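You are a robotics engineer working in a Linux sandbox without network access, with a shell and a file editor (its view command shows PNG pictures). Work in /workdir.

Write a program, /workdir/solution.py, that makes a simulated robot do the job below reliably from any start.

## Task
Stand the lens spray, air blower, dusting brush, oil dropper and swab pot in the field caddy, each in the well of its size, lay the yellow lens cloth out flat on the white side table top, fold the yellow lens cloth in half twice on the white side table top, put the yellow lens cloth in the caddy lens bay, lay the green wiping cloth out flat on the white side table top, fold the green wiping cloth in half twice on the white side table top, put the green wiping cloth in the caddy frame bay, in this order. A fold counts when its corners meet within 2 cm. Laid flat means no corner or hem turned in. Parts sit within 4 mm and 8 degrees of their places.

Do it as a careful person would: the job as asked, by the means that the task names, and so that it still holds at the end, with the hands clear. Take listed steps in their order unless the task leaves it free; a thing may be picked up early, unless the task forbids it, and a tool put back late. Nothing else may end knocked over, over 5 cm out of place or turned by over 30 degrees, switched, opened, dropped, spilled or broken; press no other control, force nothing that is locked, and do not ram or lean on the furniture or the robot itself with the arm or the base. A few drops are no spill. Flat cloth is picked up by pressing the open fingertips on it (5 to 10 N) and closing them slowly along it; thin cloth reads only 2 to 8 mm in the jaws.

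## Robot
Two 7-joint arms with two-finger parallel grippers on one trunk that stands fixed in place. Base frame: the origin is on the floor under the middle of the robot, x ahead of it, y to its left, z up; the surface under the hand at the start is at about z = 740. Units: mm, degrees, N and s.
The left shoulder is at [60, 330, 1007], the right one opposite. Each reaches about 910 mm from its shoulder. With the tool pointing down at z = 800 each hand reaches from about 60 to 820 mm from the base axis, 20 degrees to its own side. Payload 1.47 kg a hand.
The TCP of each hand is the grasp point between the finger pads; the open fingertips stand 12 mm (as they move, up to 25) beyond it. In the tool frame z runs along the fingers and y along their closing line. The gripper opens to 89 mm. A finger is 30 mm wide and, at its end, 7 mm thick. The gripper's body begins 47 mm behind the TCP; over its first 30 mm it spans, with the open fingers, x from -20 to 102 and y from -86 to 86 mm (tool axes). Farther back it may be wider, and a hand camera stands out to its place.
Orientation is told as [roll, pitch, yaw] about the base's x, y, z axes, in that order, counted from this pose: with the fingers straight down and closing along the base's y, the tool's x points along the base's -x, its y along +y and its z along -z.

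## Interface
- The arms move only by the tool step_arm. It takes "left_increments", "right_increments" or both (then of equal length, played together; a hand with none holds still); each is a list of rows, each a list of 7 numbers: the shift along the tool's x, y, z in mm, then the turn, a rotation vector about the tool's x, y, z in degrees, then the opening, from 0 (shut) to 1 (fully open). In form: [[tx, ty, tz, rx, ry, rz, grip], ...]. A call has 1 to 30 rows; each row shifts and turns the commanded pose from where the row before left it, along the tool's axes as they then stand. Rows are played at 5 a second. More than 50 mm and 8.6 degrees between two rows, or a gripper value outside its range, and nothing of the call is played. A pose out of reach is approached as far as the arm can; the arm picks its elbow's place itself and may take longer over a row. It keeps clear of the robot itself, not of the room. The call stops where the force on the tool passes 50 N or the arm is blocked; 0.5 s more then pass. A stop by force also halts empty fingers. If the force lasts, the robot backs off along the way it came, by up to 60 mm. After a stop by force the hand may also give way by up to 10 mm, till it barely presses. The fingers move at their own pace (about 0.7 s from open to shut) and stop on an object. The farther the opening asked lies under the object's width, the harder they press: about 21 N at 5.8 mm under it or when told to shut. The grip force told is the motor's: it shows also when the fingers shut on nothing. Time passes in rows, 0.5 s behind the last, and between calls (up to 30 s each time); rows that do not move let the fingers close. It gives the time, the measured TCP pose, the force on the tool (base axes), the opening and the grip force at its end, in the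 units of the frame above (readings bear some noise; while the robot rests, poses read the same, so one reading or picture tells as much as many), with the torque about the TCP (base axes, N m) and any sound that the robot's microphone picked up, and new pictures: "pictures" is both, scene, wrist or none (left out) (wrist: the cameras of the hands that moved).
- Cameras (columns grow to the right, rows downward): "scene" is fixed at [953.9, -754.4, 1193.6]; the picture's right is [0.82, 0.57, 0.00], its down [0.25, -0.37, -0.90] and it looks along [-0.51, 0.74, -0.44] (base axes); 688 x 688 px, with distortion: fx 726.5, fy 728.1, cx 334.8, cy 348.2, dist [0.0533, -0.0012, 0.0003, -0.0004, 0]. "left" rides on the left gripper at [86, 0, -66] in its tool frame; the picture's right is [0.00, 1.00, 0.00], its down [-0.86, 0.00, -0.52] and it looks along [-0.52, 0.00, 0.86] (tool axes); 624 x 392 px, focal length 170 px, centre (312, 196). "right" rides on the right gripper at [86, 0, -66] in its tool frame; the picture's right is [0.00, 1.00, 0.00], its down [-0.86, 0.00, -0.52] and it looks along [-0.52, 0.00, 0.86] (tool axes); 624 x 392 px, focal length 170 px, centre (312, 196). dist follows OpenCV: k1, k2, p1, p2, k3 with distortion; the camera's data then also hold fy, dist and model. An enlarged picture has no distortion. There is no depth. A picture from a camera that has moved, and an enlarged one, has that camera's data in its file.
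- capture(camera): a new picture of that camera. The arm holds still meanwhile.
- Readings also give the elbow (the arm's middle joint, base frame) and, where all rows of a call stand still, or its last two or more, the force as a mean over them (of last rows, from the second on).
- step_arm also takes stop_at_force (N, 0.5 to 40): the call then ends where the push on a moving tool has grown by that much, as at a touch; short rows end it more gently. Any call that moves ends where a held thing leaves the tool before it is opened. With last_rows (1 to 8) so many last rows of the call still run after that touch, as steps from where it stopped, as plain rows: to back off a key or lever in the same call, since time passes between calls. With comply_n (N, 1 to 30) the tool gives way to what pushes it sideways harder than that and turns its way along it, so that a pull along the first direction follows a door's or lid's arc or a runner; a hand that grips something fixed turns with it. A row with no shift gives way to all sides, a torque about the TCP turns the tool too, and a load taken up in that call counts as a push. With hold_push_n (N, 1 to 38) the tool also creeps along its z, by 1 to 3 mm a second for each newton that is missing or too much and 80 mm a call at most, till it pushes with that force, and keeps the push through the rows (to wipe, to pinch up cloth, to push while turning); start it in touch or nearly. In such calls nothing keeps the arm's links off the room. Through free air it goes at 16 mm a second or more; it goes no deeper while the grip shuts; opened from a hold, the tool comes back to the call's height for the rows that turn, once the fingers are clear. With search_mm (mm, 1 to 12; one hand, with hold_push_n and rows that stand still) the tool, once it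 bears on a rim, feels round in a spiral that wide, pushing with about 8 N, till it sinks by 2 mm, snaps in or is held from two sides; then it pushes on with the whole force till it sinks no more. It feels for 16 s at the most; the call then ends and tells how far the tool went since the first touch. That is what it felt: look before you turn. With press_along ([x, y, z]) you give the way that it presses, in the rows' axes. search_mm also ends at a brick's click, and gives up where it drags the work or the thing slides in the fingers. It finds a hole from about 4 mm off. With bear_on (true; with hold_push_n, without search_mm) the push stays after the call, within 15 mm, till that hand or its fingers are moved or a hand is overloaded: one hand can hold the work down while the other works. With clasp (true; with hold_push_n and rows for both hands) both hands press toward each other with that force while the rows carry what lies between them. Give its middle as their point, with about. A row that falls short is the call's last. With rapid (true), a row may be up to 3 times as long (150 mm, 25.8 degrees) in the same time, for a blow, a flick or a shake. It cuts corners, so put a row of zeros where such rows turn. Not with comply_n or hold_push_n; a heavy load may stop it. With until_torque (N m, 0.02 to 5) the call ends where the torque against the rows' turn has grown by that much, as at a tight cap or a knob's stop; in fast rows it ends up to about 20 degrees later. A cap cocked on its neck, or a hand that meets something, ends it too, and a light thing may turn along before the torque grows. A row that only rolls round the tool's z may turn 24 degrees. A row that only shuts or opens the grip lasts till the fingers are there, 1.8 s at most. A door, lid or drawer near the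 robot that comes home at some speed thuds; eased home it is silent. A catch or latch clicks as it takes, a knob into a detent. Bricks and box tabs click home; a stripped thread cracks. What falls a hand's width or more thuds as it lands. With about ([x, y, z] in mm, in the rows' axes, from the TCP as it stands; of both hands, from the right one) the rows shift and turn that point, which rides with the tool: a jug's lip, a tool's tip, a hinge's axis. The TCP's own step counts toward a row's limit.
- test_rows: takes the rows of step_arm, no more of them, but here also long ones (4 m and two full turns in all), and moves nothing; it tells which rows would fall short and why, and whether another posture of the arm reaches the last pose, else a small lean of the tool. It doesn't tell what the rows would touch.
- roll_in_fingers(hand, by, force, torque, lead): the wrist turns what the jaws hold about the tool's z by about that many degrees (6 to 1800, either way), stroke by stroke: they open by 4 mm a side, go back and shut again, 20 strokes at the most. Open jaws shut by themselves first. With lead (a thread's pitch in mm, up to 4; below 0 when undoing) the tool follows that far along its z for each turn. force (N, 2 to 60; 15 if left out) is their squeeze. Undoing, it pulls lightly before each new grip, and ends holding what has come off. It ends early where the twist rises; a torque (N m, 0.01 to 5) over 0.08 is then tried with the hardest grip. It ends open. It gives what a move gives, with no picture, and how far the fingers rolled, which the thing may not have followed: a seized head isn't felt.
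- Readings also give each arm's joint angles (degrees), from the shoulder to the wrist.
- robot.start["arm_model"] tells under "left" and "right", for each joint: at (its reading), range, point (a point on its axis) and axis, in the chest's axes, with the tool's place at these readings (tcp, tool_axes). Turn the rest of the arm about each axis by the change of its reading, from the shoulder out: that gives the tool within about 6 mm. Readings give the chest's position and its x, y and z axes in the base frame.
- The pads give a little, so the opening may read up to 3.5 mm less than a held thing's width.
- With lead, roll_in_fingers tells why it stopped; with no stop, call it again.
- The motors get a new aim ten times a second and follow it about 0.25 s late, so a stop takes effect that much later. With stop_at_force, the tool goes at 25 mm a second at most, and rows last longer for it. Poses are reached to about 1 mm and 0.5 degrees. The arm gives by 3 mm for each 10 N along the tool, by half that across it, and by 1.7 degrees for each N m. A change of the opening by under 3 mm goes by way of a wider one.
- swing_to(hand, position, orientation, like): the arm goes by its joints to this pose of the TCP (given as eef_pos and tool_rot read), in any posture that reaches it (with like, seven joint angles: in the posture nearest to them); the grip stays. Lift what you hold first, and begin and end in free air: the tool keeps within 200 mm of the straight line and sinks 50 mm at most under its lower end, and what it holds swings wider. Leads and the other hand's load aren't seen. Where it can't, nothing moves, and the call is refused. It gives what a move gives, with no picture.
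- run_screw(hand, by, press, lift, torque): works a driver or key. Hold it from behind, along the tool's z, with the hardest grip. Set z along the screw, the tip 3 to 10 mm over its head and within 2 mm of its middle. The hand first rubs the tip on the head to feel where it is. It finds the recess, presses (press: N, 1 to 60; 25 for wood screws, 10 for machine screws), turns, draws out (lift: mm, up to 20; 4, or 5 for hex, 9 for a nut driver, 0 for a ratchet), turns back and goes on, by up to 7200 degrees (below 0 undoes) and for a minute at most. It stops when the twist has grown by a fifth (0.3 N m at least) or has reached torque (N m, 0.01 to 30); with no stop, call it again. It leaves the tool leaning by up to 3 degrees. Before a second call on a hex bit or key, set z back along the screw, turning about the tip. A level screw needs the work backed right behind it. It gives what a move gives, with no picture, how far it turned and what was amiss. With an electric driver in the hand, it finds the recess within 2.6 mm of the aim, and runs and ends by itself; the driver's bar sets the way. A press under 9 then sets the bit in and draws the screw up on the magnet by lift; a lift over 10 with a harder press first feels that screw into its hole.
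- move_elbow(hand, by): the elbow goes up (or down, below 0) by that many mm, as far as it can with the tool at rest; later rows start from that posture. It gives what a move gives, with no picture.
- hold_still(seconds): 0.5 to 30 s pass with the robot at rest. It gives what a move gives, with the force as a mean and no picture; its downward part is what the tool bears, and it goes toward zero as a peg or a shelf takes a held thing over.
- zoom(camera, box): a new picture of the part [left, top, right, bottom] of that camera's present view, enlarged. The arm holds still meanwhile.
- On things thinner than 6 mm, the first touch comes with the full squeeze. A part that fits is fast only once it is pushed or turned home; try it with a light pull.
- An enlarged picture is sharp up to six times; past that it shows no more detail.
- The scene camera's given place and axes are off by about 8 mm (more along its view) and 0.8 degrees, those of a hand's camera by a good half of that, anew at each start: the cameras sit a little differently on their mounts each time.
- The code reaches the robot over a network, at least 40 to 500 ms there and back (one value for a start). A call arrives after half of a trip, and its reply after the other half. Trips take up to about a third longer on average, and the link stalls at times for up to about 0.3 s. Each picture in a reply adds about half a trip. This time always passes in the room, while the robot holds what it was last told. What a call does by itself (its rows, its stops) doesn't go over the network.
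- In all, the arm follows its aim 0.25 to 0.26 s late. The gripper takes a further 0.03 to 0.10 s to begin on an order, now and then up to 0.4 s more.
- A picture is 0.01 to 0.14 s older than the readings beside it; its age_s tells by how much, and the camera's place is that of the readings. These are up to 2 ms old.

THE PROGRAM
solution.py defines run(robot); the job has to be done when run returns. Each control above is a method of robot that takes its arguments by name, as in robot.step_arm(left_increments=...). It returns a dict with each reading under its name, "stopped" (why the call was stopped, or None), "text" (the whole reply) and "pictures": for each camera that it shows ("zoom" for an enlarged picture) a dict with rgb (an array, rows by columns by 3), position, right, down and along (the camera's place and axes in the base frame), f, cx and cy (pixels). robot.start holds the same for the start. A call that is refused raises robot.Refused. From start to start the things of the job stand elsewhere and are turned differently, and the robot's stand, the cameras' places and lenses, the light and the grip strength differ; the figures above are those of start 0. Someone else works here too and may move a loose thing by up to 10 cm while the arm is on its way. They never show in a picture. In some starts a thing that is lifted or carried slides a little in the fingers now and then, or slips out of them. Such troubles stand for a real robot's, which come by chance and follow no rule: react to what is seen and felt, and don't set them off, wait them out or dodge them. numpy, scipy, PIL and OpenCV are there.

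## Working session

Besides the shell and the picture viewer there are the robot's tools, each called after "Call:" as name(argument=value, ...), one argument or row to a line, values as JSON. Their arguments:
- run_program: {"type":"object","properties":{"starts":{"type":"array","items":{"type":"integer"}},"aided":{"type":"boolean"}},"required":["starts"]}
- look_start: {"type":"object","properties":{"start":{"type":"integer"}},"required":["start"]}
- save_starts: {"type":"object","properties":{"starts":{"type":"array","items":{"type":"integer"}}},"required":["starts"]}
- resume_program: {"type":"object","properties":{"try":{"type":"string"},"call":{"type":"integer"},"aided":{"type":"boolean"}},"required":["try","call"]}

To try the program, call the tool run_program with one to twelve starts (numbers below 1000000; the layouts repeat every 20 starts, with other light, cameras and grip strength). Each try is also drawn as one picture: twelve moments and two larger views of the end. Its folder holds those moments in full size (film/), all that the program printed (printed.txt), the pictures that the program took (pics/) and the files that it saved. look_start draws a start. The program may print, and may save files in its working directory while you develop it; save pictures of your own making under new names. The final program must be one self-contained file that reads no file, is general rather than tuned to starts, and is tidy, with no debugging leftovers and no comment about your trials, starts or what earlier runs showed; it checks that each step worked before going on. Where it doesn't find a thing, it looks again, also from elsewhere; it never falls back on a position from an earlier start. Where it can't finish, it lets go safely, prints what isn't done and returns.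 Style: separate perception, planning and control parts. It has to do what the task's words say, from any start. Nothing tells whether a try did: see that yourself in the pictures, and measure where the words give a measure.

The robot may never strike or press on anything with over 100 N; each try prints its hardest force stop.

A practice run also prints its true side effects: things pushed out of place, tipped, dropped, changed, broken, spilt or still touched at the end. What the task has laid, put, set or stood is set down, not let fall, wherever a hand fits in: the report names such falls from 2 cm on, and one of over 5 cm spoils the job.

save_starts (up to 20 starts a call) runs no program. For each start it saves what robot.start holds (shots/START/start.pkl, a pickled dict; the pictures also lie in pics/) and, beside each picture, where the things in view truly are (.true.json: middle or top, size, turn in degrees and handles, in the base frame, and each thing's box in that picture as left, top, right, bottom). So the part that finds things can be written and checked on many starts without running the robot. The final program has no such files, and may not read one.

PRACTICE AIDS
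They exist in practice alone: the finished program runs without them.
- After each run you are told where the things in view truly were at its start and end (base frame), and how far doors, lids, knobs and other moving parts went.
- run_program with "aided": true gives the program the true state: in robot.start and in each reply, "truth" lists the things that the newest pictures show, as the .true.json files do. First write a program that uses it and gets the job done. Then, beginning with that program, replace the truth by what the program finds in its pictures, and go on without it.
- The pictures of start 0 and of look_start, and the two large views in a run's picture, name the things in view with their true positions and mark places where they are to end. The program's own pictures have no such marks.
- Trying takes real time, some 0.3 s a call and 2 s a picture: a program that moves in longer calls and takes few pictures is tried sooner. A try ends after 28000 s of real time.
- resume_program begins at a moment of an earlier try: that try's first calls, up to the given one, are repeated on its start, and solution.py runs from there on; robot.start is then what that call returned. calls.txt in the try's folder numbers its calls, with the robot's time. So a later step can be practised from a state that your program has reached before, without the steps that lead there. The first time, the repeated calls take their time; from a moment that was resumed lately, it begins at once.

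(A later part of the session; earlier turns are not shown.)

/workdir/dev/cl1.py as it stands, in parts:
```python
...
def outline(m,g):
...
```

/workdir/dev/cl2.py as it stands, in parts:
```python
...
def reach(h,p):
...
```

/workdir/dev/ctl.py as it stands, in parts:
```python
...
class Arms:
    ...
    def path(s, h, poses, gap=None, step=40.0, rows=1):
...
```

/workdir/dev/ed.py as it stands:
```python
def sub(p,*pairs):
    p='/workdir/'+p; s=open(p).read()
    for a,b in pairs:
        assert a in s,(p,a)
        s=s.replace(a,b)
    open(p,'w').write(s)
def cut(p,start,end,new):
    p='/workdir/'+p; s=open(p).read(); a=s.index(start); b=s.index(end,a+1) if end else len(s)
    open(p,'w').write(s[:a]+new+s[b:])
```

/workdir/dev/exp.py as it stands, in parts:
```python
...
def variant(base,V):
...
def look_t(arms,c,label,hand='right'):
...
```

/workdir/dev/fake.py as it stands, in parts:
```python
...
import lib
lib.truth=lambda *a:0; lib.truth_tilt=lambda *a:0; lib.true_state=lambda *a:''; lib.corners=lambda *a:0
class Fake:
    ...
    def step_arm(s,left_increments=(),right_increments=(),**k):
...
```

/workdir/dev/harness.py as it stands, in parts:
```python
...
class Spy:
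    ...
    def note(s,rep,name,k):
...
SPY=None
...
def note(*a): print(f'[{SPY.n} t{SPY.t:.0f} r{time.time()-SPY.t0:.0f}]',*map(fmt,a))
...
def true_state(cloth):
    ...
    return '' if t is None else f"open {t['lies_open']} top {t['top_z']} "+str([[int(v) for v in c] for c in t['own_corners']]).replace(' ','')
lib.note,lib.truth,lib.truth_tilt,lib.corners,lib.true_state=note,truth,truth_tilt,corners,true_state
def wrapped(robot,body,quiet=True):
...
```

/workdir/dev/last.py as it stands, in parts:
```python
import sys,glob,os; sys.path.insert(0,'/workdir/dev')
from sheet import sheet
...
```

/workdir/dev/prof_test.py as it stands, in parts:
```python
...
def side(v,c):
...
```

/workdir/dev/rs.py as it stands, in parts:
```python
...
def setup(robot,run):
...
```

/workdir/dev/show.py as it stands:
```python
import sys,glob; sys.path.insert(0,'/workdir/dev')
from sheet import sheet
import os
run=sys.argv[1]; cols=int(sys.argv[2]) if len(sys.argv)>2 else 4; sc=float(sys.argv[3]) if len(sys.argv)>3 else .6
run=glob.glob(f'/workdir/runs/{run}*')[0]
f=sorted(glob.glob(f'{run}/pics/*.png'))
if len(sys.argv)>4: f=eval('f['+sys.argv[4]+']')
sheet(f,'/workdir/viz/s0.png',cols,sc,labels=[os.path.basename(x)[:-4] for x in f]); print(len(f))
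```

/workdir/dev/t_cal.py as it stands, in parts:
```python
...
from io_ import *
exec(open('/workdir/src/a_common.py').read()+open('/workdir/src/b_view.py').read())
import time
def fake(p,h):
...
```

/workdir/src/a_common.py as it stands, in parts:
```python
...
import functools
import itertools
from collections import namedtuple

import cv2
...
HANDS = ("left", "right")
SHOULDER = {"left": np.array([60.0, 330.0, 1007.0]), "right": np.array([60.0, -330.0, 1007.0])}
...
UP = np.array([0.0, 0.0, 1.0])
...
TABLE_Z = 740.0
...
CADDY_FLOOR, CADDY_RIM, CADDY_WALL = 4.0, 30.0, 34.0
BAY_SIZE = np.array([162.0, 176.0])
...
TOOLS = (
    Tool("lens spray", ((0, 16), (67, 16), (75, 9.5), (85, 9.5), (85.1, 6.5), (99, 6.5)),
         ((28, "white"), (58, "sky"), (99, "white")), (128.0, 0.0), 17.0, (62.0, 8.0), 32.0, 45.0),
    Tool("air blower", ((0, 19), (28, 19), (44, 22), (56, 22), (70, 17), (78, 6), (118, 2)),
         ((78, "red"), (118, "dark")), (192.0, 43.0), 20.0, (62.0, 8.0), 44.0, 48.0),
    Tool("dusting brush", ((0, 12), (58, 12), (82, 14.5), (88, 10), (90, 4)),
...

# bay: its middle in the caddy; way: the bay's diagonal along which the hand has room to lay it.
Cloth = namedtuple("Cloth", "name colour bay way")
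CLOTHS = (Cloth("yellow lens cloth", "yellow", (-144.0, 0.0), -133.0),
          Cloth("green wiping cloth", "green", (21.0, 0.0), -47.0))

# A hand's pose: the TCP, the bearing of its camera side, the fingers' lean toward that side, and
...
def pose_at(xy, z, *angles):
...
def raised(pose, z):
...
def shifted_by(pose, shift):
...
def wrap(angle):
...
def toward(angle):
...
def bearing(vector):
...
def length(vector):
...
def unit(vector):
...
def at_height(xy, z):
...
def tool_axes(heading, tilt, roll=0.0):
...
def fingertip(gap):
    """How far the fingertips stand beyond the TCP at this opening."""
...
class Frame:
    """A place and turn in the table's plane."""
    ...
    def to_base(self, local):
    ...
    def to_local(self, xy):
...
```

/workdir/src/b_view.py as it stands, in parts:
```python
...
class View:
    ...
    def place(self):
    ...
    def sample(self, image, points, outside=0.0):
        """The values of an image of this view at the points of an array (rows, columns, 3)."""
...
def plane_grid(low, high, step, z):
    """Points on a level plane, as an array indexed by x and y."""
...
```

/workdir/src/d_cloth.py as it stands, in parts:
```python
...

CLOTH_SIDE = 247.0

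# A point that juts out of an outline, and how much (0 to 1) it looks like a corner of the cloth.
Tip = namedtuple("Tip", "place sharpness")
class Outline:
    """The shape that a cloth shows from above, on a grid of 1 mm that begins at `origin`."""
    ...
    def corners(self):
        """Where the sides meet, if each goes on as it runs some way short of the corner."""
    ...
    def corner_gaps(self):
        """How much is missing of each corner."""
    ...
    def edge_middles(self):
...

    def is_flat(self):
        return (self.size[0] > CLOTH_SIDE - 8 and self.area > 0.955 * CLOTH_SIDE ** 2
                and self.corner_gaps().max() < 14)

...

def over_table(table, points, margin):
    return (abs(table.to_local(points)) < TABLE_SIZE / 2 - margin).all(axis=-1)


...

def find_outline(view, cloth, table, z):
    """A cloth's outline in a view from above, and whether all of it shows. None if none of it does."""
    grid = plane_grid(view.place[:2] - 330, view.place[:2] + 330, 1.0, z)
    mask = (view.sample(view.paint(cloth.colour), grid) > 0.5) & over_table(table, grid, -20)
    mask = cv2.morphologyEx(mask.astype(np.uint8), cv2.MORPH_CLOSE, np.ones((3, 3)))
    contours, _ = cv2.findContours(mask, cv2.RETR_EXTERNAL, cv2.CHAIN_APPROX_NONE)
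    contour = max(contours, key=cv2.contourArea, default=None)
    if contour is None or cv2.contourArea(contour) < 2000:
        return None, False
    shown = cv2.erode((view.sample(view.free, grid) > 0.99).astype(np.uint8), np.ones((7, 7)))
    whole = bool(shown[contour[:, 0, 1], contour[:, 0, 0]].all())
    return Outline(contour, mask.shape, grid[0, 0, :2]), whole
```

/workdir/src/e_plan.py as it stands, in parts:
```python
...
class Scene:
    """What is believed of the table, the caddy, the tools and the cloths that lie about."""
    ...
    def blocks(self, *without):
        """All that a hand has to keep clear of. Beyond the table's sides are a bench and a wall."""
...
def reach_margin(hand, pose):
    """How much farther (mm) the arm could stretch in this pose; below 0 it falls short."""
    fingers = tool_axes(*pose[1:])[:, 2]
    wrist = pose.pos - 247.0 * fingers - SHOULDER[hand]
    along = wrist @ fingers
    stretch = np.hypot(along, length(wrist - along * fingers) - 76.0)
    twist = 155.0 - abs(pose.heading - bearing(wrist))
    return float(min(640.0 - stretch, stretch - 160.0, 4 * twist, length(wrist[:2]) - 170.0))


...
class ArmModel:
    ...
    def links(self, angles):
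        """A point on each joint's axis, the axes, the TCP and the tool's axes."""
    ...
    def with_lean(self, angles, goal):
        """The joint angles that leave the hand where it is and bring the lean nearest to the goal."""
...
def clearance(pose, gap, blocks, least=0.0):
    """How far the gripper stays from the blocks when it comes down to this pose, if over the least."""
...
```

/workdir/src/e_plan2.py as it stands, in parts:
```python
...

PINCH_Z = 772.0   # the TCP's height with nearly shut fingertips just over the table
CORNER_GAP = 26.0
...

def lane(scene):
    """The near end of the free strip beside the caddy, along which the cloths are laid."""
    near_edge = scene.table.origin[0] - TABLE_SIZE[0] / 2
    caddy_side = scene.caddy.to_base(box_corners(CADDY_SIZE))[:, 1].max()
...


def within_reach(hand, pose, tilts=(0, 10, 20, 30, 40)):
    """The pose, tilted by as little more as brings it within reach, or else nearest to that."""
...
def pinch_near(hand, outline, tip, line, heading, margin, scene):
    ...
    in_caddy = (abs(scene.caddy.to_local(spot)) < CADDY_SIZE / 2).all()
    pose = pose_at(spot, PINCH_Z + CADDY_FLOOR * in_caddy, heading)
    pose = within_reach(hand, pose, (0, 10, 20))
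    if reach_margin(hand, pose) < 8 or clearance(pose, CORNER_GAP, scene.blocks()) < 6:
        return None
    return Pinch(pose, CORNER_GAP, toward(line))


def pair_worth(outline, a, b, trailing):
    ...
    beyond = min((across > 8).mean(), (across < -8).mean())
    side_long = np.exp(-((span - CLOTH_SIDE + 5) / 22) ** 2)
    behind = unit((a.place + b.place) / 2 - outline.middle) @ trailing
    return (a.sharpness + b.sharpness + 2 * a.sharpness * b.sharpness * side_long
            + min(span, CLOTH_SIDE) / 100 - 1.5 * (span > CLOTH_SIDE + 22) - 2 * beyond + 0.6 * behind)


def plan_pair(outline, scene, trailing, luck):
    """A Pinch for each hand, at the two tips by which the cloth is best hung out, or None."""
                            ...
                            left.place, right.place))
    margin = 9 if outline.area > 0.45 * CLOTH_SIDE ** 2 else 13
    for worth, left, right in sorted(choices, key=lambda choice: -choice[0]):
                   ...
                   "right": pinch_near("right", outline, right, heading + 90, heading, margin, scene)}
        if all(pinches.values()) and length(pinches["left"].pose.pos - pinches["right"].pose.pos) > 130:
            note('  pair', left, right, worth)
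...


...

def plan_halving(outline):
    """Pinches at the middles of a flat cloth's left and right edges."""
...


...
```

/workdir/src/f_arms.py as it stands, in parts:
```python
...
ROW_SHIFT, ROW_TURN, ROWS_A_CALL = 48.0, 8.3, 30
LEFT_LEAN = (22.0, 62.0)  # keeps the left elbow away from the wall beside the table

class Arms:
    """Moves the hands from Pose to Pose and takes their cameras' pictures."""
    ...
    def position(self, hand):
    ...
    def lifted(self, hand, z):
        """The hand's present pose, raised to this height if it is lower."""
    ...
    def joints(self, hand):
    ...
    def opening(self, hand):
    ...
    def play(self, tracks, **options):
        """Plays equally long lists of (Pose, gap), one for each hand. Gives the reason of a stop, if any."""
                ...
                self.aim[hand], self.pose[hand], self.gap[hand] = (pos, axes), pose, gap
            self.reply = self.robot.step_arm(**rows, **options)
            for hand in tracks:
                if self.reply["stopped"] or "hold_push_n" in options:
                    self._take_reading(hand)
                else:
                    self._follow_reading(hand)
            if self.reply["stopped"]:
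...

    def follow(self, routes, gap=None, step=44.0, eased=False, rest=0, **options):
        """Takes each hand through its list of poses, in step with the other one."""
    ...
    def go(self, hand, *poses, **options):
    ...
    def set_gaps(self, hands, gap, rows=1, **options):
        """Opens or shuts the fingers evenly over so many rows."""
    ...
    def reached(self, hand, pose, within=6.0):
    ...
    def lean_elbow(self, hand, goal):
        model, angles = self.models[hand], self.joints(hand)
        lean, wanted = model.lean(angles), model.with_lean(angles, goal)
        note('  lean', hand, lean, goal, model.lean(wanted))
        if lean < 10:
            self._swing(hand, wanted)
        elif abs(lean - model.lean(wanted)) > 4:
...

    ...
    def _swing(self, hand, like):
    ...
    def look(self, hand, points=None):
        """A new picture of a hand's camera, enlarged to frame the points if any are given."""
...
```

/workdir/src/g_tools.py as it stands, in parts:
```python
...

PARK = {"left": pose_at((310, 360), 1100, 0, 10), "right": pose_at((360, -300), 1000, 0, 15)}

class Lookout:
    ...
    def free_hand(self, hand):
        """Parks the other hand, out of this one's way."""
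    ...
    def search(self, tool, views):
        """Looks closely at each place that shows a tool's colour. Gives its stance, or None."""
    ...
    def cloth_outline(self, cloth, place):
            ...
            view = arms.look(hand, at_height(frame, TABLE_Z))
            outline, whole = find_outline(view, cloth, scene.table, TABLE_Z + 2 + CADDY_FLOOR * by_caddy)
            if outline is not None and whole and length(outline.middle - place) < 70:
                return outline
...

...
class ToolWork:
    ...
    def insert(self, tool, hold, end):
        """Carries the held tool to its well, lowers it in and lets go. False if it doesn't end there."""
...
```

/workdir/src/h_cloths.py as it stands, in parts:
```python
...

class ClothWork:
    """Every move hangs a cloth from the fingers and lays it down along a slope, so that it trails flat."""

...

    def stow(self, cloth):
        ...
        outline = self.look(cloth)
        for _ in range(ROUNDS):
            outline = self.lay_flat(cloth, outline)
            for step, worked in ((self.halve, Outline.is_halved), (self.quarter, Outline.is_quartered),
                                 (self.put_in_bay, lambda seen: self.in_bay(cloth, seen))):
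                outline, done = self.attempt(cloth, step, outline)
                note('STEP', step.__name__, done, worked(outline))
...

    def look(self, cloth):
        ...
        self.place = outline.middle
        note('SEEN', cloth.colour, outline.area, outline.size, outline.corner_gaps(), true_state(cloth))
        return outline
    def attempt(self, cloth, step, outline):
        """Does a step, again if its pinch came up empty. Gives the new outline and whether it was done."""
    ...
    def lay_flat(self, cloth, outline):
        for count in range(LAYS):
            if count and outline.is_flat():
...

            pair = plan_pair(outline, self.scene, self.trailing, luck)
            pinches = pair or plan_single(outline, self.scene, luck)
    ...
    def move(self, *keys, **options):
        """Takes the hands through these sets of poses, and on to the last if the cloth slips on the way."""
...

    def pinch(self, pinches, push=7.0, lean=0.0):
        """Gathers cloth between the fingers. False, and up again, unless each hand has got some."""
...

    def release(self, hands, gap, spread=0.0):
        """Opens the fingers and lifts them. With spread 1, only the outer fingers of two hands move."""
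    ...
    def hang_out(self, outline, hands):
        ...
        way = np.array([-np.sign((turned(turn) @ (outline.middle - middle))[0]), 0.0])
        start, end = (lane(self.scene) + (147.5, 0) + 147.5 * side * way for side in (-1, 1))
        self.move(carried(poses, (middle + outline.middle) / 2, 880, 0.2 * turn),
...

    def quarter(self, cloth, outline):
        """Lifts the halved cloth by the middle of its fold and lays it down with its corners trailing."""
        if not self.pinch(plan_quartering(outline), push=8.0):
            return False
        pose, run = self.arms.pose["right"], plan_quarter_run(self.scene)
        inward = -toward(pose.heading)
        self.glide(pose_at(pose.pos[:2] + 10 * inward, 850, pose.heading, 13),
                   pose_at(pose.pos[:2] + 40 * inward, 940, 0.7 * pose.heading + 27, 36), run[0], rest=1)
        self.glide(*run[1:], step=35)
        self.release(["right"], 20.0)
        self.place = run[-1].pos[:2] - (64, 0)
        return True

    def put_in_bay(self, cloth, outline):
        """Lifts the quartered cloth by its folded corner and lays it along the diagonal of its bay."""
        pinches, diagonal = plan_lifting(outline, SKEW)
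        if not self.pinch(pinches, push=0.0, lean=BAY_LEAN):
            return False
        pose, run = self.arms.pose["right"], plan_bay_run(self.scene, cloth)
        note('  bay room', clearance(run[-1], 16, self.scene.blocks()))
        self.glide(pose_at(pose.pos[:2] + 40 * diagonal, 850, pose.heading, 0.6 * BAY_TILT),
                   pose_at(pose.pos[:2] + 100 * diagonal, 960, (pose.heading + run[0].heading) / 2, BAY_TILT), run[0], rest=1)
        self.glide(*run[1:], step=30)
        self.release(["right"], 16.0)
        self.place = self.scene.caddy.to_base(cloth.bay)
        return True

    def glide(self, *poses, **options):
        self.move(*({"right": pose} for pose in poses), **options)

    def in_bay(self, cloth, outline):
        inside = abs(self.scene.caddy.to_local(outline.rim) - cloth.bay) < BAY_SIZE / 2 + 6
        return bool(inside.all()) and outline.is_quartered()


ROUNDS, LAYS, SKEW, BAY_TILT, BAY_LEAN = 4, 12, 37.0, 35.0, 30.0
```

```bash
cd /workdir; cp -r src /tmp/src_022; cat > /tmp/e4.py <<'E'
import sys; sys.path.insert(0,'/workdir/dev')
from ed import *
sub('src/a_common.py',
 ('import itertools\n','import itertools\nimport re\n'),
 ('''# bay: its middle in the caddy; way: the bay's diagonal along which the hand has room to lay it.
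Cloth = namedtuple("Cloth", "name colour bay way")
CLOTHS = (Cloth("yellow lens cloth", "yellow", (-144.0, 0.0), -133.0),
          Cloth("green wiping cloth", "green", (21.0, 0.0), -47.0))
''','''# bay: its middle in the caddy.
Cloth = namedtuple("Cloth", "name colour bay")
CLOTHS = (Cloth("yellow lens cloth", "yellow", (-144.0, 0.0)),
          Cloth("green wiping cloth", "green", (21.0, 0.0)))
CLOTH_SIDE = 253.0
'''))
sub('src/d_cloth.py',('CLOTH_SIDE = 247.0\n\n',''),
 ('''def find_outline(view, cloth, table, z):
    """A cloth's outline in a view from above, and whether all of it shows. None if none of it does."""
    grid = plane_grid(view.place[:2] - 330, view.place[:2] + 330, 1.0, z)
''','''def find_outline(view, cloth, table, place):
    """A cloth's outline round a place seen from above (or None), and whether all of it shows."""
    grid = plane_grid(place[:2] - 330, place[:2] + 330, 1.0, place[2])
'''),
 ('''    shown = cv2.erode((view.sample(view.free, grid) > 0.99).astype(np.uint8), np.ones((7, 7)))
''','''    shown = ndimage.binary_erosion(view.sample(view.free, grid) > 0.99, np.ones((7, 7)))
'''))
cut('src/d_cloth.py','    def is_flat(self):','def over_table','''    def corner_toward(self, way):
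        """The tip of the corner that points most nearly this way, and the diagonal from it inward."""
        index = (self.box @ way).argmax()
        inward = unit(self.box[index - 2] - self.box[index])
        along = self.points @ inward
        end = self.points[along < along.min() + 20].mean(axis=0)
        return end + (along.min() + 3 - end @ inward) * inward, inward

    def is_flat(self):
        return (self.size[0] > CLOTH_SIDE - 10 and self.area > 0.925 * CLOTH_SIDE ** 2
                and self.corner_gaps().max() < 12)

    def is_halved(self):
        return (abs(self.size - (CLOTH_SIDE / 2, CLOTH_SIDE)).max() < 14
                and self.area > 0.92 * self.size.prod())

    def is_quartered(self):
        return abs(self.size - CLOTH_SIDE / 2).max() < 22 and self.area > 0.8 * self.size.prod()


''')
sub('src/e_plan.py',('''    return float(min(640.0 - stretch, stretch - 160.0, 4 * twist, length(wrist[:2]) - 170.0))
''','''    least = 195.0 if hand == "left" else 160.0
    return float(min(640.0 - stretch, stretch - least, 4 * twist, length(wrist[:2]) - 170.0))


def arm_line(hand, pose):
    """The elbow, the wrist, the top of the hand and the TCP, with the elbow at its usual lean."""
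    fingers, lean = tool_axes(*pose[1:])[:, 2], toward(35.0 if hand == "left" else 0.0)
    wrist = top = pose.pos - 247.0 * fingers
    for _ in range(3):
        way, span = unit(wrist - SHOULDER[hand]), min(length(wrist - SHOULDER[hand]), 645.0)
        along, right = (span ** 2 + 298.0 ** 2 - 351.0 ** 2) / (2 * span), unit(np.cross(way, UP))
        elbow = (SHOULDER[hand] + along * way
                 + np.sqrt(298.0 ** 2 - along ** 2) * (lean @ [np.cross(right, way), right]))
        wrist = top + 76.0 * unit(np.cross(fingers, np.cross(elbow - top, fingers)))
    return np.array([elbow, wrist, top, pose.pos])


def arms_apart(poses):
    """Whether the two arms keep clear of each other with their hands in these poses."""
    def gap(first, second):
        first, second = (np.linspace(line[:-1], line[1:], 12).reshape(-1, 3) for line in (first, second))
        return length(first[:, None] - second).min()

    left, right = (arm_line(hand, poses[hand]) for hand in HANDS)
    return (length(left[3] - right[3]) > 150 and gap(left[:2], right) > 160
            and min(gap(left[1:3], right[2:]), gap(right[1:3], left[2:])) > 110)
'''))
sub('src/f_arms.py',('LEFT_LEAN = (22.0, 62.0)','LEFT_LEAN = (22.0, 56.0)'),
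 ('''            self.reply = self.robot.step_arm(**rows, **options)
            for hand in tracks:
                if self.reply["stopped"] or "hold_push_n" in options:
''','''            self.reply = self.robot.step_arm(**rows, **options)
            fell_short = re.search(r"out of reach.*?row (\\d+)", self.reply["text"])
            count = int(fell_short[1]) if fell_short else count
            for hand in tracks:
                if self.reply["stopped"] or fell_short or "hold_push_n" in options:
'''),
 ('''        lean, wanted = model.lean(angles), model.with_lean(angles, goal)
        note('  lean', hand, lean, goal, model.lean(wanted))
        if lean < 10:
''','''        overturned = hand == "left" and angles[1] > 0 and angles[0] > 0
        if overturned:
            angles = wrap(angles * (1, -1, 1, 1, 1, 1, 1) + (180, 0, 180, 0, 0, 0, 0))
        lean, wanted = model.lean(angles), model.with_lean(angles, goal)
        if lean < 10 or overturned: note('  lean', hand, lean, goal, model.lean(wanted), overturned)
        if lean < 10 or overturned:
'''))
sub('src/g_tools.py',('find_outline(view, cloth, scene.table, TABLE_Z + 2 + CADDY_FLOOR * by_caddy)','''find_outline(view, cloth, scene.table,
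                                          at_height(place, TABLE_Z + 2 + CADDY_FLOOR * by_caddy))'''))
cut('src/e_plan2.py','PINCH_Z = 772.0','def lane','''LAID_Z = 772.0  # the TCP's height with shut fingertips just over the table
CORNER_GAP = 32.0

# Where a hand pinches: its pose, the jaws' gap, and the way toward the finger that stays in place.
Pinch = namedtuple("Pinch", "pose gap anchor")


def pinch_at(xy, heading, gap, anchor=(0.0, 0.0), floor=0.0):
    return Pinch(pose_at(xy, TABLE_Z + floor + fingertip(gap) + 7, heading), gap, np.array(anchor))


''')
sub('src/e_plan2.py',('''    pose = pose_at(spot, PINCH_Z + CADDY_FLOOR * in_caddy, heading)
    pose = within_reach(hand, pose, (0, 10, 20))
''','''    pinch = pinch_at(spot, heading, CORNER_GAP, toward(line), CADDY_FLOOR * in_caddy)
    pose = within_reach(hand, pinch.pose, (0, 10, -10, 20))
'''),('    return Pinch(pose, CORNER_GAP, toward(line))','    return pinch._replace(pose=pose)'),
('np.exp(-((span - CLOTH_SIDE + 5) / 22) ** 2)','np.exp(-((span - CLOTH_SIDE + 11) / 22) ** 2)'),('CLOTH_SIDE + 22','CLOTH_SIDE + 16'),('0.45 * CLOTH_SIDE','0.43 * CLOTH_SIDE'),
('''if all(pinches.values()) and length(pinches["left"].pose.pos - pinches["right"].pose.pos) > 130:''','''if all(pinches.values()) and arms_apart({hand: pinches[hand].pose for hand in HANDS}):'''))
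cut('src/e_plan2.py','def plan_halving',None,'''def plan_lane_run(scene, way):
    """Where the middle between two hands begins and ends as they lay a cloth along the lane."""
    near = lane(scene)
    if way[0] > 0:
        return near, near + 295 * way
    near[0] = max(near[0], 345)
    return near - 295 * way, near


def plan_halving(outline):
    """Pinches at the middles of a flat cloth's left and right edges."""
    middles = outline.edge_middles()
    left, right = middles[middles[:, 1].argmax()], middles[middles[:, 1].argmin()]
    inward, heading = 14.0 * unit(right - left), bearing(left - right)
    return {"left": pinch_at(left + inward, heading, 34.0), "right": pinch_at(right - inward, heading, 34.0)}


def plan_quartering(outline):
    """A wide pinch at the middle of a halved cloth's fold, which lies on its far side."""
    fold = max(outline.edge_middles(), key=lambda middle: middle[0])
    inward = unit(outline.box.mean(axis=0) - fold)
    return {"right": pinch_at(fold + 16 * inward, bearing(-inward), 62.0)}


def plan_clamping(outline, gap):
    """A pinch with a finger on each side of a quartered cloth's loose corners, which point left."""
    tip, inward = outline.corner_toward(toward(90))
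    return {"right": pinch_at(tip + 5 * inward, bearing(-inward), gap)}


def run_to(end, way, stations):
    """Poses on the way to an end pose, at stations given as (distance before the end, height)."""
    return [raised(shifted_by(end, -before * toward(way)), z) for before, z in stations]


def plan_quarter_run(scene, pose):
    """The lift that tips the pinched fold up, so that the corners hang together, and the run that then
    lays the cloth across the lane with its corners trailing."""
    lift = [pose_at(pose.pos[:2] - back * toward(pose.heading), z, pose.heading, tilt) for back, z, tilt in
            ((0, 783, 12), (8, 813, 32), (30, 853, 55), (55, 893, 70), (65, 940, 70))]
    run = run_to(pose_at(lane(scene) + (175, -105), 0, 0, 57), -90,
                 ((245, 935), (220, 905), (135, 865), (30, 788), (0, 774)))
    return lift + run[:1], run[1:]


def plan_bay_run(scene, cloth, pose):
    """The lift by the loose corners, and the run that lays the cloth along the diagonal of its bay."""
    way = scene.caddy.angle - 47
    lift = run_to(pose, pose.heading, ((30, 830), (110, 945), (110, 1000)))
    run = run_to(pose_at(scene.caddy.to_base(cloth.bay) + 66 * toward(way), 0, way), way,
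                 ((170, 1000), (170, 970), (165, 935), (135, 895), (20, 795), (0, 776)))
    return lift + run[:1], run[1:]
''')
sub('src/h_cloths.py',('PINCH_Z','LAID_Z'),('range(ROUNDS)','range(FOLDING_TRIES)'),('range(LAYS)','range(LAYING_TRIES)'),
('class ClothWork:','FOLDING_TRIES, LAYING_TRIES = 4, 12\nHIGH_PARK = pose_at((300, 340), 1270, 0, 10)\n\n\nclass ClothWork:'),
('''(self.quarter, Outline.is_quartered),
''','''(self.quarter, Outline.is_quartered),
                                 (self.even_corners, Outline.is_quartered),
'''),
('pair = plan_pair(outline, self.scene, self.trailing, luck)','pair = count and plan_pair(outline, self.scene, self.trailing, luck)'),
('''(lane(self.scene) + (147.5, 0) + 147.5 * side * way for side in (-1, 1))''','plan_lane_run(self.scene, way)'),
("outline.corner_gaps(), true_state(cloth))","outline.corner_gaps(), true_state(cloth), spreads(cloth))"))
cut('src/h_cloths.py','    def pinch(','    def release','''    def press_on(self, pinches, push):
        """Sets the open fingertips down. False if the hands don't get there."""
        arms, gap = self.arms, next(iter(pinches.values())).gap
        if len(pinches) == 1:
            self.lookout.free_hand(*pinches)
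        arms.follow({hand: [arms.lifted(hand, 900), within_reach(hand, raised(pinch.pose, 900))]
                     for hand, pinch in pinches.items()}, gap=gap)
        arms.follow({hand: [raised(pinch.pose, 810), raised(pinch.pose, 790), pinch.pose]
                     for hand, pinch in pinches.items()}, rest=1)
        if not all(arms.reached(hand, pinch.pose) for hand, pinch in pinches.items()):
            note('  not reached', [arms.position(hand) - pinch.pose.pos for hand, pinch in pinches.items()])
            return False
        arms.set_gaps(pinches, gap, 3, hold_push_n=push)
        return True

    def pinch(self, pinches, push=7.0):
        """Gathers cloth between the fingers. False, and up again, unless each hand has got some."""
        arms, gap = self.arms, next(iter(pinches.values())).gap
        if not self.press_on(pinches, push):
            return False
        gaps = [*np.linspace(gap, 8, int(gap / 5) + 1)[1:], 0.0, 0.0, 0.0, 0.0]
        arms.play({hand: [(shifted_by(arms.pose[hand], pinch.anchor * (gap - max(each, 2)) / 2), each)
                          for each in gaps] for hand, pinch in pinches.items()}, hold_push_n=push)
        note('  pinched', [(arms.opening(hand), arms.position(hand)) for hand in pinches])
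        if all(arms.opening(hand) > 0.85 for hand in pinches):
            return True
        note('  not pinched')
        self.release(pinches, gap)
        return False

''')
cut('src/h_cloths.py','    def quarter(',None,'''    def quarter(self, cloth, outline):
        """Lifts the halved cloth by the middle of its fold and lays it down with its corners trailing."""
        if not self.pinch(plan_quartering(outline), push=8.0):
            return False
        self.place = self.lay_along(*plan_quarter_run(self.scene, self.arms.pose["right"])) + (20, 50)
        return True

    def even_corners(self, cloth, outline):
        """Nudges the quartered cloth's loose corners together from both sides."""
        pinches = plan_clamping(outline, 80.0)
        note('  tip', pinches['right'].pose, corners(cloth).mean(0))
        if not self.press_on(pinches, 3.0):
            return False
        self.arms.set_gaps(pinches, 24.0, 10, hold_push_n=3.0)
        self.arms.set_gaps(pinches, 80.0, 4)
        return True

    def put_in_bay(self, cloth, outline):
        """Lifts the quartered cloth by its four loose corners, which so stay together, into its bay."""
        pinches = plan_clamping(outline, 70.0)
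        note('  tip', pinches['right'].pose, corners(cloth).mean(0))
        if not self.pinch(pinches, push=4.0):
            return False
        self.lay_along(*plan_bay_run(self.scene, cloth, self.arms.pose["right"]))
        self.place = self.scene.caddy.to_base(cloth.bay)
        return True

    def lay_along(self, lift, run):
        """Lifts what the right hand holds, lets it settle, lays it down and lets go. Gives the place."""
        self.move(*({"right": pose} for pose in lift), rest=2)
        self.move(*({"right": pose} for pose in run), step=32)
        self.release(["right"], 20.0)
        return run[-1].pos[:2]

    def in_bay(self, cloth, outline):
        inside = abs(self.scene.caddy.to_local(outline.rim) - cloth.bay) < BAY_SIZE / 2 + 6
        return bool(inside.all()) and outline.is_quartered()
''')
sub('src/h_cloths.py',('HIGH_PARK = pose_at((300, 340), 1270, 0, 10)\n',''))
sub('dev/harness.py',('lib.note,','''def spreads(cloth):
    C=corners(cloth)
    if np.isnan(C).any(): return ''
    D=length(C[:,None]-C); X=length((C[:,None]-C)[...,:2]); t=SPY.T[cloth.name]['lies_open']
    if D.max()<90: return 'SP %.0f/%.0f'%(X.max(),D.max())
    return 'PAIRS %.0f'%np.sort(D,1)[:,1].max() if t<.6 and np.sort(D,1)[:,1].max()<60 else ''
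lib.spreads=spreads
lib.note,'''))
sub('dev/fake.py',('lib.corners=lambda *a:0','lib.corners=lambda *a:np.zeros((4,3)); lib.spreads=lambda *a:0'))
E
python3 /tmp/e4.py
cat > /tmp/q2.py <<'E'
import sys; sys.path.insert(0,'/workdir/dev')
from fake import *
lib.note=lambda *a:None
def gap(a,b):
    a,b=(np.linspace(l[:-1],l[1:],12).reshape(-1,3) for l in (a,b)); return length(a[:,None]-b).min()
for tb in ((610,98),(660,98),(560,198),(510,98),(510,148),(610,148)):
  for park in (PARK['left'],pose_at((300,340),1200,0,10),pose_at((300,340),1270,0,10)):
    tb=np.array(tb,float); sc=Scene(); sc.table=Frame(tb,0); sc.caddy=Frame(tb+(-22,-275),0); sc.seated=set(TOOLS)
    R=Fake(0); arms=Arms(R); arms.go("left", pose_at((500,280), 1020, 150*np.sign(arms.pose['left'].heading))); arms.lean_elbow("left",42); arms.go('left',pose_at((450,lane(sc)[1]),1030,0,10)); R.maxy=0; arms.go('left',park)
    arms.go('right',pose_at((360,-300),1000,0,15)); arms._swing('right',np.array([0,0,0,120,0,70,0.]))
    f=lane(sc)+(190,0); arms.go('right',pose_at(f,900,0),pose_at(f,766,0)); R.warn=[]; R.j6=99; G=[]; Q=[]
    lift,run=plan_quarter_run(sc,arms.pose['right'])
    for p in lift+run+[raised(run[-1],824),raised(run[-1],935),PARK['right']]:
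        arms.go('right',p); L={h:np.vstack([R.M[h].links(R.q[h])[0][3:],R.M[h].links(R.q[h])[2]+20*R.p[h][1][:,2]]) for h in HANDS}; G.append(gap(*L.values())); Q.append(R.q['right'])
    Q=np.array(Q); print(tb,park.pos,'gap %.0f'%min(G),'j6 %.0f'%R.j6,'j5',Q[:,4].min().round(),'j3',Q[:,2].min().round(),Q[:,2].max().round(),'warn',len(R.warn),'margin %.0f'%min(reach_margin('right',p) for p in lift+run),'left el y',round(R.maxy),R.q['left'].round().tolist()[:3])
  for c in CLOTHS:
    p=pose_at(run[-1].pos[:2]+(15,131),766,106); lift,r2=plan_bay_run(sc,c,p); print('   bay',[round(reach_margin('right',q)) for q in [p,raised(p,900)]+lift+r2],[round(clearance(q,20,sc.blocks())) for q in r2+run[-1:]])
E
python3 /tmp/q2.py
```

```text
[610.  98.] [ 310.  360. 1100.] gap 182 j6 27 j5 -120.0 j3 -33.0 18.0 warn 0 margin 103 left el y 212 [-32.0, -55.0, 12.0]
[610.  98.] [ 300.  340. 1200.] gap 215 j6 27 j5 -120.0 j3 -33.0 18.0 warn 0 margin 103 left el y 247 [-25.0, -48.0, 9.0]
[610.  98.] [ 300.  340. 1270.] gap 257 j6 27 j5 -120.0 j3 -33.0 18.0 warn 0 margin 103 left el y 259 [-26.0, -40.0, 9.0]
   bay [66, 50, 75, 75, 55, 218, 216, 198, 185, 198, 206] [40, 40, 40, 22, 8, 8]
   bay [66, 50, 75, 75, 55, 126, 140, 152, 155, 122, 113] [40, 40, 40, 18, 8, 8]
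[660.  98.] [ 310.  360. 1100.] gap 209 j6 23 j5 -121.0 j3 -34.0 17.0 warn 0 margin 78 left el y 212 [-32.0, -55.0, 12.0]
[660.  98.] [ 300.  340. 1200.] gap 234 j6 23 j5 -121.0 j3 -34.0 17.0 warn 0 margin 78 left el y 247 [-25.0, -48.0, 9.0]
[660.  98.] [ 300.  340. 1270.] gap 272 j6 23 j5 -121.0 j3 -34.0 17.0 warn 0 margin 78 left el y 259 [-26.0, -40.0, 9.0]
   bay [28, 13, 35, 34, 15, 213, 229, 235, 226, 234, 225] [40, 40, 40, 22, 8, 8]
   bay [28, 13, 35, 34, 15, 86, 98, 109, 110, 73, 63] [40, 40, 40, 18, 8, 8]
[560. 198.] [ 310.  360. 1100.] gap 83 j6 34 j5 -102.0 j3 -32.0 22.0 warn 0 margin 29 left el y 189 [-39.0, -56.0, 16.0]
[560. 198.] [ 300.  340. 1200.] gap 141 j6 34 j5 -102.0 j3 -32.0 22.0 warn 0 margin 29 left el y 241 [-26.0, -48.0, 10.0]
[560. 198.] [ 300.  340. 1270.] gap 198 j6 34 j5 -102.0 j3 -32.0 22.0 warn 0 margin 29 left el y 255 [-27.0, -40.0, 9.0]
   bay [26, 10, 38, 51, 32, 219, 227, 226, 207, 192, 195] [40, 40, 40, 22, 8, 8]
   bay [26, 10, 38, 51, 32, 118, 131, 144, 153, 141, 134] [40, 40, 40, 18, 8, 8]
[510.  98.] [ 310.  360. 1100.] gap 164 j6 29 j5 -117.0 j3 -32.0 19.0 warn 0 margin 122 left el y 212 [-32.0, -55.0, 12.0]
[510.  98.] [ 300.  340. 1200.] gap 204 j6 29 j5 -117.0 j3 -32.0 19.0 warn 0 margin 122 left el y 247 [-25.0, -48.0, 9.0]
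[510.  98.] [ 300.  340. 1270.] gap 250 j6 29 j5 -117.0 j3 -32.0 19.0 warn 0 margin 122 left el y 259 [-26.0, -40.0, 9.0]
   bay [99, 82, 108, 110, 89, 143, 143, 134, 112, 104, 110] [40, 40, 40, 22, 8, 8]
   bay [99, 82, 108, 110, 89, 202, 218, 233, 238, 220, 211] [40, 40, 40, 18, 8, 8]
[510. 148.] [ 310.  360. 1100.] gap 122 j6 32 j5 -109.0 j3 -32.0 21.0 warn 0 margin 76 left el y 210 [-33.0, -55.0, 13.0]
[510. 148.] [ 300.  340. 1200.] gap 169 j6 32 j5 -109.0 j3 -32.0 21.0 warn 0 margin 76 left el y 247 [-24.0, -48.0, 9.0]
[510. 148.] [ 300.  340. 1270.] gap 220 j6 32 j5 -109.0 j3 -32.0 21.0 warn 0 margin 76 left el y 260 [-25.0, -40.0, 9.0]
   bay [63, 47, 74, 82, 62, 181, 181, 165, 143, 124, 128] [40, 40, 40, 22, 8, 8]
   bay [63, 47, 74, 82, 62, 179, 194, 208, 219, 205, 198] [40, 40, 40, 18, 8, 8]
[610. 148.] [ 310.  360. 1100.] gap 142 j6 29 j5 -110.0 j3 -33.0 20.0 warn 0 margin 58 left el y 210 [-33.0, -55.0, 13.0]
[610. 148.] [ 300.  340. 1200.] gap 179 j6 29 j5 -110.0 j3 -33.0 20.0 warn 0 margin 58 left el y 247 [-24.0, -48.0, 9.0]
[610. 148.] [ 300.  340. 1270.] gap 226 j6 29 j5 -110.0 j3 -33.0 20.0 warn 0 margin 58 left el y 260 [-25.0, -40.0, 9.0]
   bay [32, 16, 42, 48, 29, 221, 237, 226, 211, 214, 220] [40, 40, 40, 22, 8, 8]
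   bay [32, 16, 42, 48, 29, 106, 118, 130, 135, 110, 102] [40, 40, 40, 18, 8, 8]
```

```bash
cd /workdir; python3 - <<'E'
import sys; sys.path.insert(0,'dev')
from ed import *
sub('src/g_tools.py',('pose_at((310, 360), 1100, 0, 10)','pose_at((300, 340), 1230, 0, 10)'))
E
cat > solution.py <<'E'
import sys; sys.path.insert(0,'/workdir/dev')
from exp import *
def body(robot):
    arms,lo,w=setup(robot,'022_start100'); c=CLOTHS[0]; w.place=np.array([500,72.])
    arms.go('left',pose_at((480,200),1050,0,10),pose_at((560,230),1120,40,75)); arms.look('left'); arms.go('left',pose_at((480,200),1050,0,10))
    o=w.look(c)
    for step in (w.quarter,w.even_corners,w.put_in_bay):
        o,d=w.attempt(c,step,o); note('STEP',step.__name__,d,arms.joints('right'))
def run(robot): wrapped(robot,body,quiet=True)
E
```

```text
(no output)
```

Call:
resume_program(
  try="022_start100",
  call=119,
  aided=true,
)

```text
start 100: the program ran to its end; ended at 346 s after 45 calls; force stops 0; side effects: none; picture: runs/045_start100/film.png
truly, at the start (base frame, mm): dusting brush middle [456.0, 71.0, 785.0], turned 96.0 degrees; lens spray middle [407.0, -5.0, 790.0], turned -105.0 degrees; oil dropper middle [397.0, 150.0, 772.0], turned -116.0 degrees; air blower middle [592.0, 2.0, 799.0], turned -49.0 degrees; swab pot middle [536.0, 107.0, 780.0], turned -38.0 degrees; yellow lens cloth middle [467.0, 313.0, 755.0], its own corners [[390.0, 346.0, 741.0], [441.0, 320.0, 741.0], [547.0, 216.0, 741.0], [405.0, 313.0, 760.0]], 27% lying open; white side table top top [610.0, 98.0, 740.0], turned -90.0 degrees; caddy lens bay top [444.0, -177.0, 744.0], turned -90.0 degrees; green wiping cloth middle [615.0, 322.0, 757.0], its own corners [[648.0, 371.0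, 741.0], [671.0, 303.0, 742.0], [655.0, 305.0, 780.0], [521.0, 347.0, 741.0]], 26% lying open; caddy frame bay top [609.0, -177.0, 744.0], turned -90.0 degrees; field caddy middle [588.0, -177.0, 757.0], turned -90.0 degrees; green key cap middle [383.0, -365.0, 775.0], turned -90.0 degrees; stub aerial middle [545.0, -349.0, 795.0], turned -90.0 degrees; round cell middle [433.0, -415.0, 781.0], turned -90.0 degrees; red key cap middle [383.0, -415.0, 775.0], turned -90.0 degrees; stub aerial middle [545.0, -393.0, 795.0], turned -90.0 degrees
truly, at the end (base frame, mm): dusting brush middle [717.0, -117.0, 789.0], turned 55.0 degrees; lens spray middle [717.0, -178.0, 793.0], turned -136.0 degrees; oil dropper middle [716.0, -237.0, 776.0], turned -163.0 degrees; air blower middle [781.0, -135.0, 803.0], turned -66.0 degrees; swab pot middle [780.0, -220.0, 784.0], turned -86.0 degrees; yellow lens cloth middle [443.0, -150.0, 763.0], its own corners [[489.0, -233.0, 751.0], [478.0, -214.0, 744.0], [398.0, -113.0, 763.0], [498.0, -232.0, 753.0]], 20% lying open; white side table top top [610.0, 98.0, 740.0], turned -90.0 degrees; caddy lens bay top [444.0, -177.0, 744.0], turned -90.0 degrees; green wiping cloth middle [615.0, 322.0, 757.0], its own corners [[648.0, 371.0, 741.0], [671.0, 303.0, 742.0], [655.0, 305.0, 780.0], [521.0, 347.0, 741.0]], 26% lying open; caddy frame bay top [609.0, -177.0, 744.0], turned -90.0 degrees; green key cap middle [383.0, -365.0, 775.0], turned -90.0 degrees; stub aerial middle [545.0, -349.0, 795.0], turned -90.0 degrees; red key cap middle [383.0, -415.0, 775.0], turned -90.0 degrees; round cell middle [433.0, -415.0, 781.0], turned -90.0 degrees; field caddy middle [588.0, -177.0, 757.0], turned -90.0 degrees; round cell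 middle [485.0, -415.0, 781.0], turned -90.0 degrees
98.7,765.5] 101.20 0.00 0.00) [535.5,94.8,743.8]
[38 t327 r149]   pinched ((2.50 [528.1,99.3,764.7]))
[41 t340 r200]   release ((2.40 [488.8,-224.9,775.8]))
[45 t345 r211] SEEN yellow 13783 [117.0,160.0] [5.3,2.2,18.0,11.7] open 0.2 top 805.0 [[489,-233,751],[478,-214,744],[398,-113,763],[498,-232,753]] 
[45 t345 r211] STEP put_in_bay True [24.5,-30.0,4.4,150.2,-3.6,51.0,30.7]
[45 t345 r211] END
```

```bash
cd /workdir; grep -v '^ *$' runs/045*/printed.txt | cut -c1-220; ls runs/045*/pics; python3 dev/show.py 045 3 0.75 ':'
```

```text
  [6] > taken
[13 t256 r13] SEEN yellow 31106 [126.2,256.1] [10.2,2.6,2.2,1.6] open 0.49 top 753.0 [[434,194,741],[448,-48,741],[439,-55,742],[431,194,741]] PAIRS 11
[18 t272 r37]   pinched ((2.70 [546.5,78.0,766.1]))
[20 t282 r71]   release ((2.70 [528.5,-29.7,772.0]))
[23 t289 r87]   untwist [53.5,-60.0,-33.6,152.1,-38.6,72.7,40.5]
[25 t291 r90] SEEN yellow 17113 [136.0,136.7] [8.5,6.8,9.7,16.1] open 0.28 top 766.0 [[539,109,741],[526,93,741],[561,66,741],[515,106,741]] SP 61/61
[25 t291 r90] STEP quarter True [6.0,-48.5,1.1,154.8,-1.4,59.1,7.1]
[25 t291 r90]   tip ([528.9,97.1,762.4] 99.61 0.00 0.00) [535.2,93.5,741.0]
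[33 t312 r125] SEEN yellow 16473 [134.0,134.7] [6.6,6.3,15.2,4.7] open 0.27 top 762.0 [[536,110,750],[525,95,741],[561,66,741],[520,108,743]] SP 59/59
[33 t312 r125] STEP even_corners True [3.7,-49.1,2.4,155.6,0.6,58.5,5.3]
[33 t312 r125]   tip ([527.4,98.7,765.5] 101.20 0.00 0.00) [535.5,94.8,743.8]
[38 t327 r149]   pinched ((2.50 [528.1,99.3,764.7]))
[41 t340 r200]   release ((2.40 [488.8,-224.9,775.8]))
[45 t345 r211] SEEN yellow 13783 [117.0,160.0] [5.3,2.2,18.0,11.7] open 0.2 top 805.0 [[489,-233,751],[478,-214,744],[398,-113,763],[498,-232,753]] 
[45 t345 r211] STEP put_in_bay True [24.5,-30.0,4.4,150.2,-3.6,51.0,30.7]
[45 t345 r211] END
149_zoom.json
149_zoom.png
155_left.json
155_left.png
163_zoom.json
163_zoom.png
177_zoom.json
177_zoom.png
186_zoom.json
186_zoom.png
200_zoom.json
200_zoom.png
6
```

View /workdir/viz/s0.png

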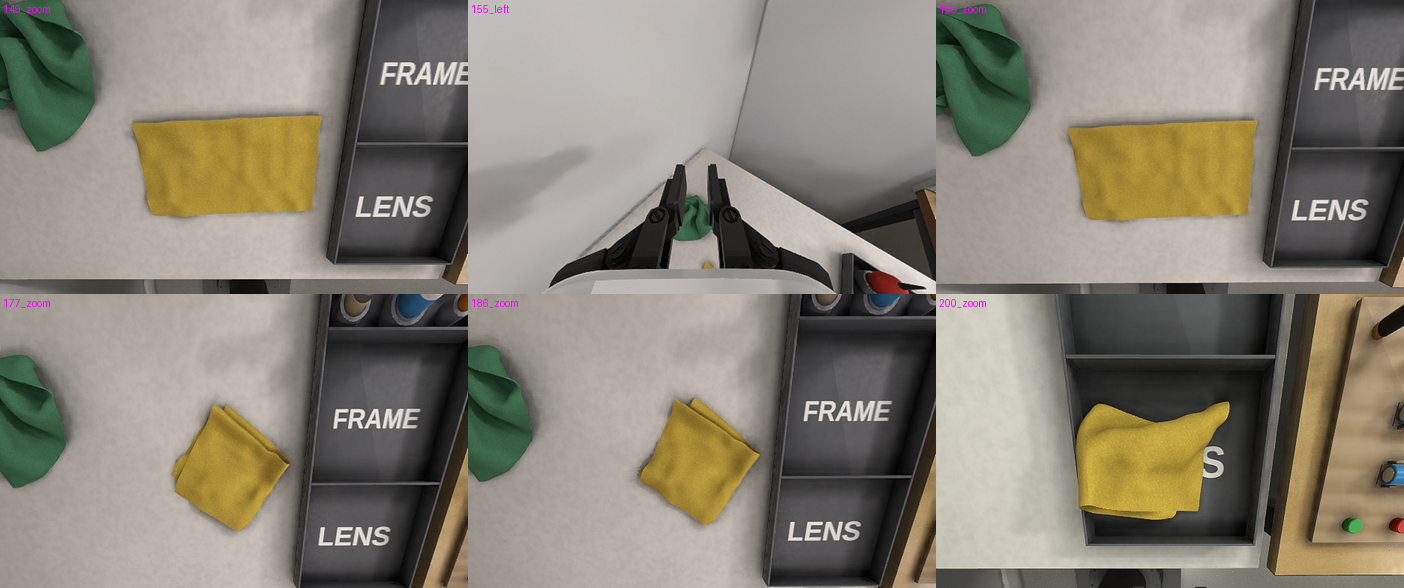

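```bash
cd /workdir; cat > solution.py <<'E'
import sys; sys.path.insert(0,'/workdir/dev')
from exp import *
OLD=((245,935),(220,905),(135,865),(30,788),(0,774))
SH=((260,922),(160,897),(25,788),(0,774))
SH2=((260,918),(130,890),(15,782),(0,774))
def body(robot):
    arms,lo,w=setup(robot,'022_start100'); c=CLOTHS[0]; w.place=np.array([500,72.])
    o=w.look(c); w.pinch(plan_quartering(o),push=8); lift,run=plan_quarter_run(w.scene,arms.pose['right']); end=run[-1]
    G=lambda ps,**k: w.move(*({'right':p} for p in ps),**k)
    G(lift[:-1])
    for name,st,step in variant(46,[(('sh',SH,32),('old',OLD,32),('sh2',SH2,32),('sh fast',SH,46),('old',OLD,32),('sh',SH,32))]):
        r=run_to(end,-90,st); G([raised(r[0],940),r[0]],rest=5); look_t(arms,c,'hang')
        G(r[1:],step=step); look_t(arms,c,name); G(run_to(end,-90,((30,820),(130,935))))
def run(robot): wrapped(robot,body,quiet=True)
E
```

```text
(no output)
```

Call:
resume_program(
  try="022_start100",
  call=119,
  aided=true,
)

```text
start 100: the program ran to its end; ended at 314 s after 38 calls; force stops 0; side effects: lens cloth is still touched; picture: runs/046_start100/film.png
truly, at the start (base frame, mm): dusting brush middle [456.0, 71.0, 785.0], turned 96.0 degrees; lens spray middle [407.0, -5.0, 790.0], turned -105.0 degrees; oil dropper middle [397.0, 150.0, 772.0], turned -116.0 degrees; air blower middle [592.0, 2.0, 799.0], turned -49.0 degrees; swab pot middle [536.0, 107.0, 780.0], turned -38.0 degrees; yellow lens cloth middle [467.0, 313.0, 755.0], its own corners [[390.0, 346.0, 741.0], [441.0, 320.0, 741.0], [547.0, 216.0, 741.0], [405.0, 313.0, 760.0]], 27% lying open; white side table top top [610.0, 98.0, 740.0], turned -90.0 degrees; caddy lens bay top [444.0, -177.0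, 744.0], turned -90.0 degrees; green wiping cloth middle [615.0, 322.0, 757.0], its own corners [[648.0, 371.0, 741.0], [671.0, 303.0, 742.0], [655.0, 305.0, 780.0], [521.0, 347.0, 741.0]], 26% lying open; caddy frame bay top [609.0, -177.0, 744.0], turned -90.0 degrees; field caddy middle [588.0, -177.0, 757.0], turned -90.0 degrees; green key cap middle [383.0, -365.0, 775.0], turned -90.0 degrees; stub aerial middle [545.0, -349.0, 795.0], turned -90.0 degrees; round cell middle [433.0, -415.0, 781.0], turned -90.0 degrees; red key cap middle [383.0, -415.0, 775.0], turned -90.0 degrees; stub aerial middle [545.0, -393.0, 795.0], turned -90.0 degrees
truly, at the end (base frame, mm): dusting brush middle [717.0, -117.0, 789.0], turned 55.0 degrees; lens spray middle [717.0, -178.0, 793.0], turned -136.0 degrees; oil dropper middle [716.0, -237.0, 776.0], turned -163.0 degrees; air blower middle [781.0, -135.0, 803.0], turned -66.0 degrees; swab pot middle [780.0, -220.0, 784.0], turned -86.0 degrees; yellow lens cloth middle [552.0, 99.0, 858.0], its own corners [[567.0, 108.0, 774.0], [544.0, 97.0, 779.0], [553.0, 89.0, 772.0], [558.0, 109.0, 777.0]], 9% lying open; white side table top top [610.0, 98.0, 740.0], turned -90.0 degrees; caddy lens bay top [444.0, -177.0, 744.0], turned -90.0 degrees; green wiping cloth middle [615.0, 322.0, 757.0], its own corners [[648.0, 371.0, 741.0], [671.0, 303.0, 742.0], [655.0, 305.0, 780.0], [521.0, 347.0, 741.0]], 26% lying open; caddy frame bay top [609.0, -177.0, 744.0], turned -90.0 degrees; field caddy middle [588.0, -177.0, 757.0], turned -90.0 degrees
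,770],[559,232,776]]
  [32] > taken
[32 t303 r202] old sp 19/19 open 0.24 top 782.0 [[544,103,741],[527,94,743],[533,98,741],[534,103,745]]
  [35] > taken
[35 t308 r217] hang sp 28/28 open 0.09 top 929.0 [[569,243,761],[545,229,766],[554,224,758],[560,244,764]]
  [37] > taken
[37 t312 r229] sh sp 18/18 open 0.24 top 782.0 [[546,104,741],[530,95,743],[537,99,741],[536,104,745]]
[38 t314 r239] END
```

```bash
cd /workdir; cat dev/res.sh; grep -v '^ *$' runs/046*/printed.txt | grep -v taken | cut -c1-220
```

```text
for r in "$@"; do grep -v '^\s*$' /workdir/runs/${r}_*/printed.txt | grep -v -E '^.2 t|taken|release|untwist|END|lean' | cut -c1-190; done; date
[2 t242 r3] SEEN yellow 31077 [126.8,255.2] [8.6,3.5,1.8,1.2] open 0.49 top 753.0 [[434,194,741],[448,-48,741],[439,-55,742],[431,194,741]] PAIRS 11
[7 t259 r34]   pinched ((2.70 [546.1,77.7,766.4]))
[10 t265 r57] hang sp 43/43 open 0.11 top 923.0 [[568,246,759],[549,219,759],[552,209,754],[562,251,759]]
[12 t269 r75] sh sp 14/14 open 0.24 top 780.0 [[548,98,744],[535,94,743],[536,95,741],[539,101,742]]
[15 t274 r95] hang sp 28/28 open 0.09 top 939.0 [[565,229,772],[542,214,776],[546,208,769],[558,229,774]]
[17 t278 r110] old sp 18/18 open 0.24 top 781.0 [[549,103,741],[533,95,743],[535,98,741],[539,103,744]]
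[20 t283 r133] hang sp 28/29 open 0.09 top 924.0 [[567,244,756],[543,229,761],[548,223,753],[559,244,759]]
[22 t287 r147] sh2 sp 17/17 open 0.24 top 781.0 [[549,103,741],[534,95,742],[537,98,741],[539,103,743]]
[25 t292 r164] hang sp 28/29 open 0.09 top 928.0 [[569,243,760],[544,230,765],[551,223,758],[560,244,763]]
[27 t295 r176] sh fast sp 19/19 open 0.24 top 781.0 [[545,104,741],[529,94,743],[534,98,741],[535,103,744]]
[30 t300 r190] hang sp 28/28 open 0.09 top 941.0 [[567,230,773],[543,216,778],[551,210,770],[559,232,776]]
[32 t303 r202] old sp 19/19 open 0.24 top 782.0 [[544,103,741],[527,94,743],[533,98,741],[534,103,745]]
[35 t308 r217] hang sp 28/28 open 0.09 top 929.0 [[569,243,761],[545,229,766],[554,224,758],[560,244,764]]
[37 t312 r229] sh sp 18/18 open 0.24 top 782.0 [[546,104,741],[530,95,743],[537,99,741],[536,104,745]]
[38 t314 r239] END
```

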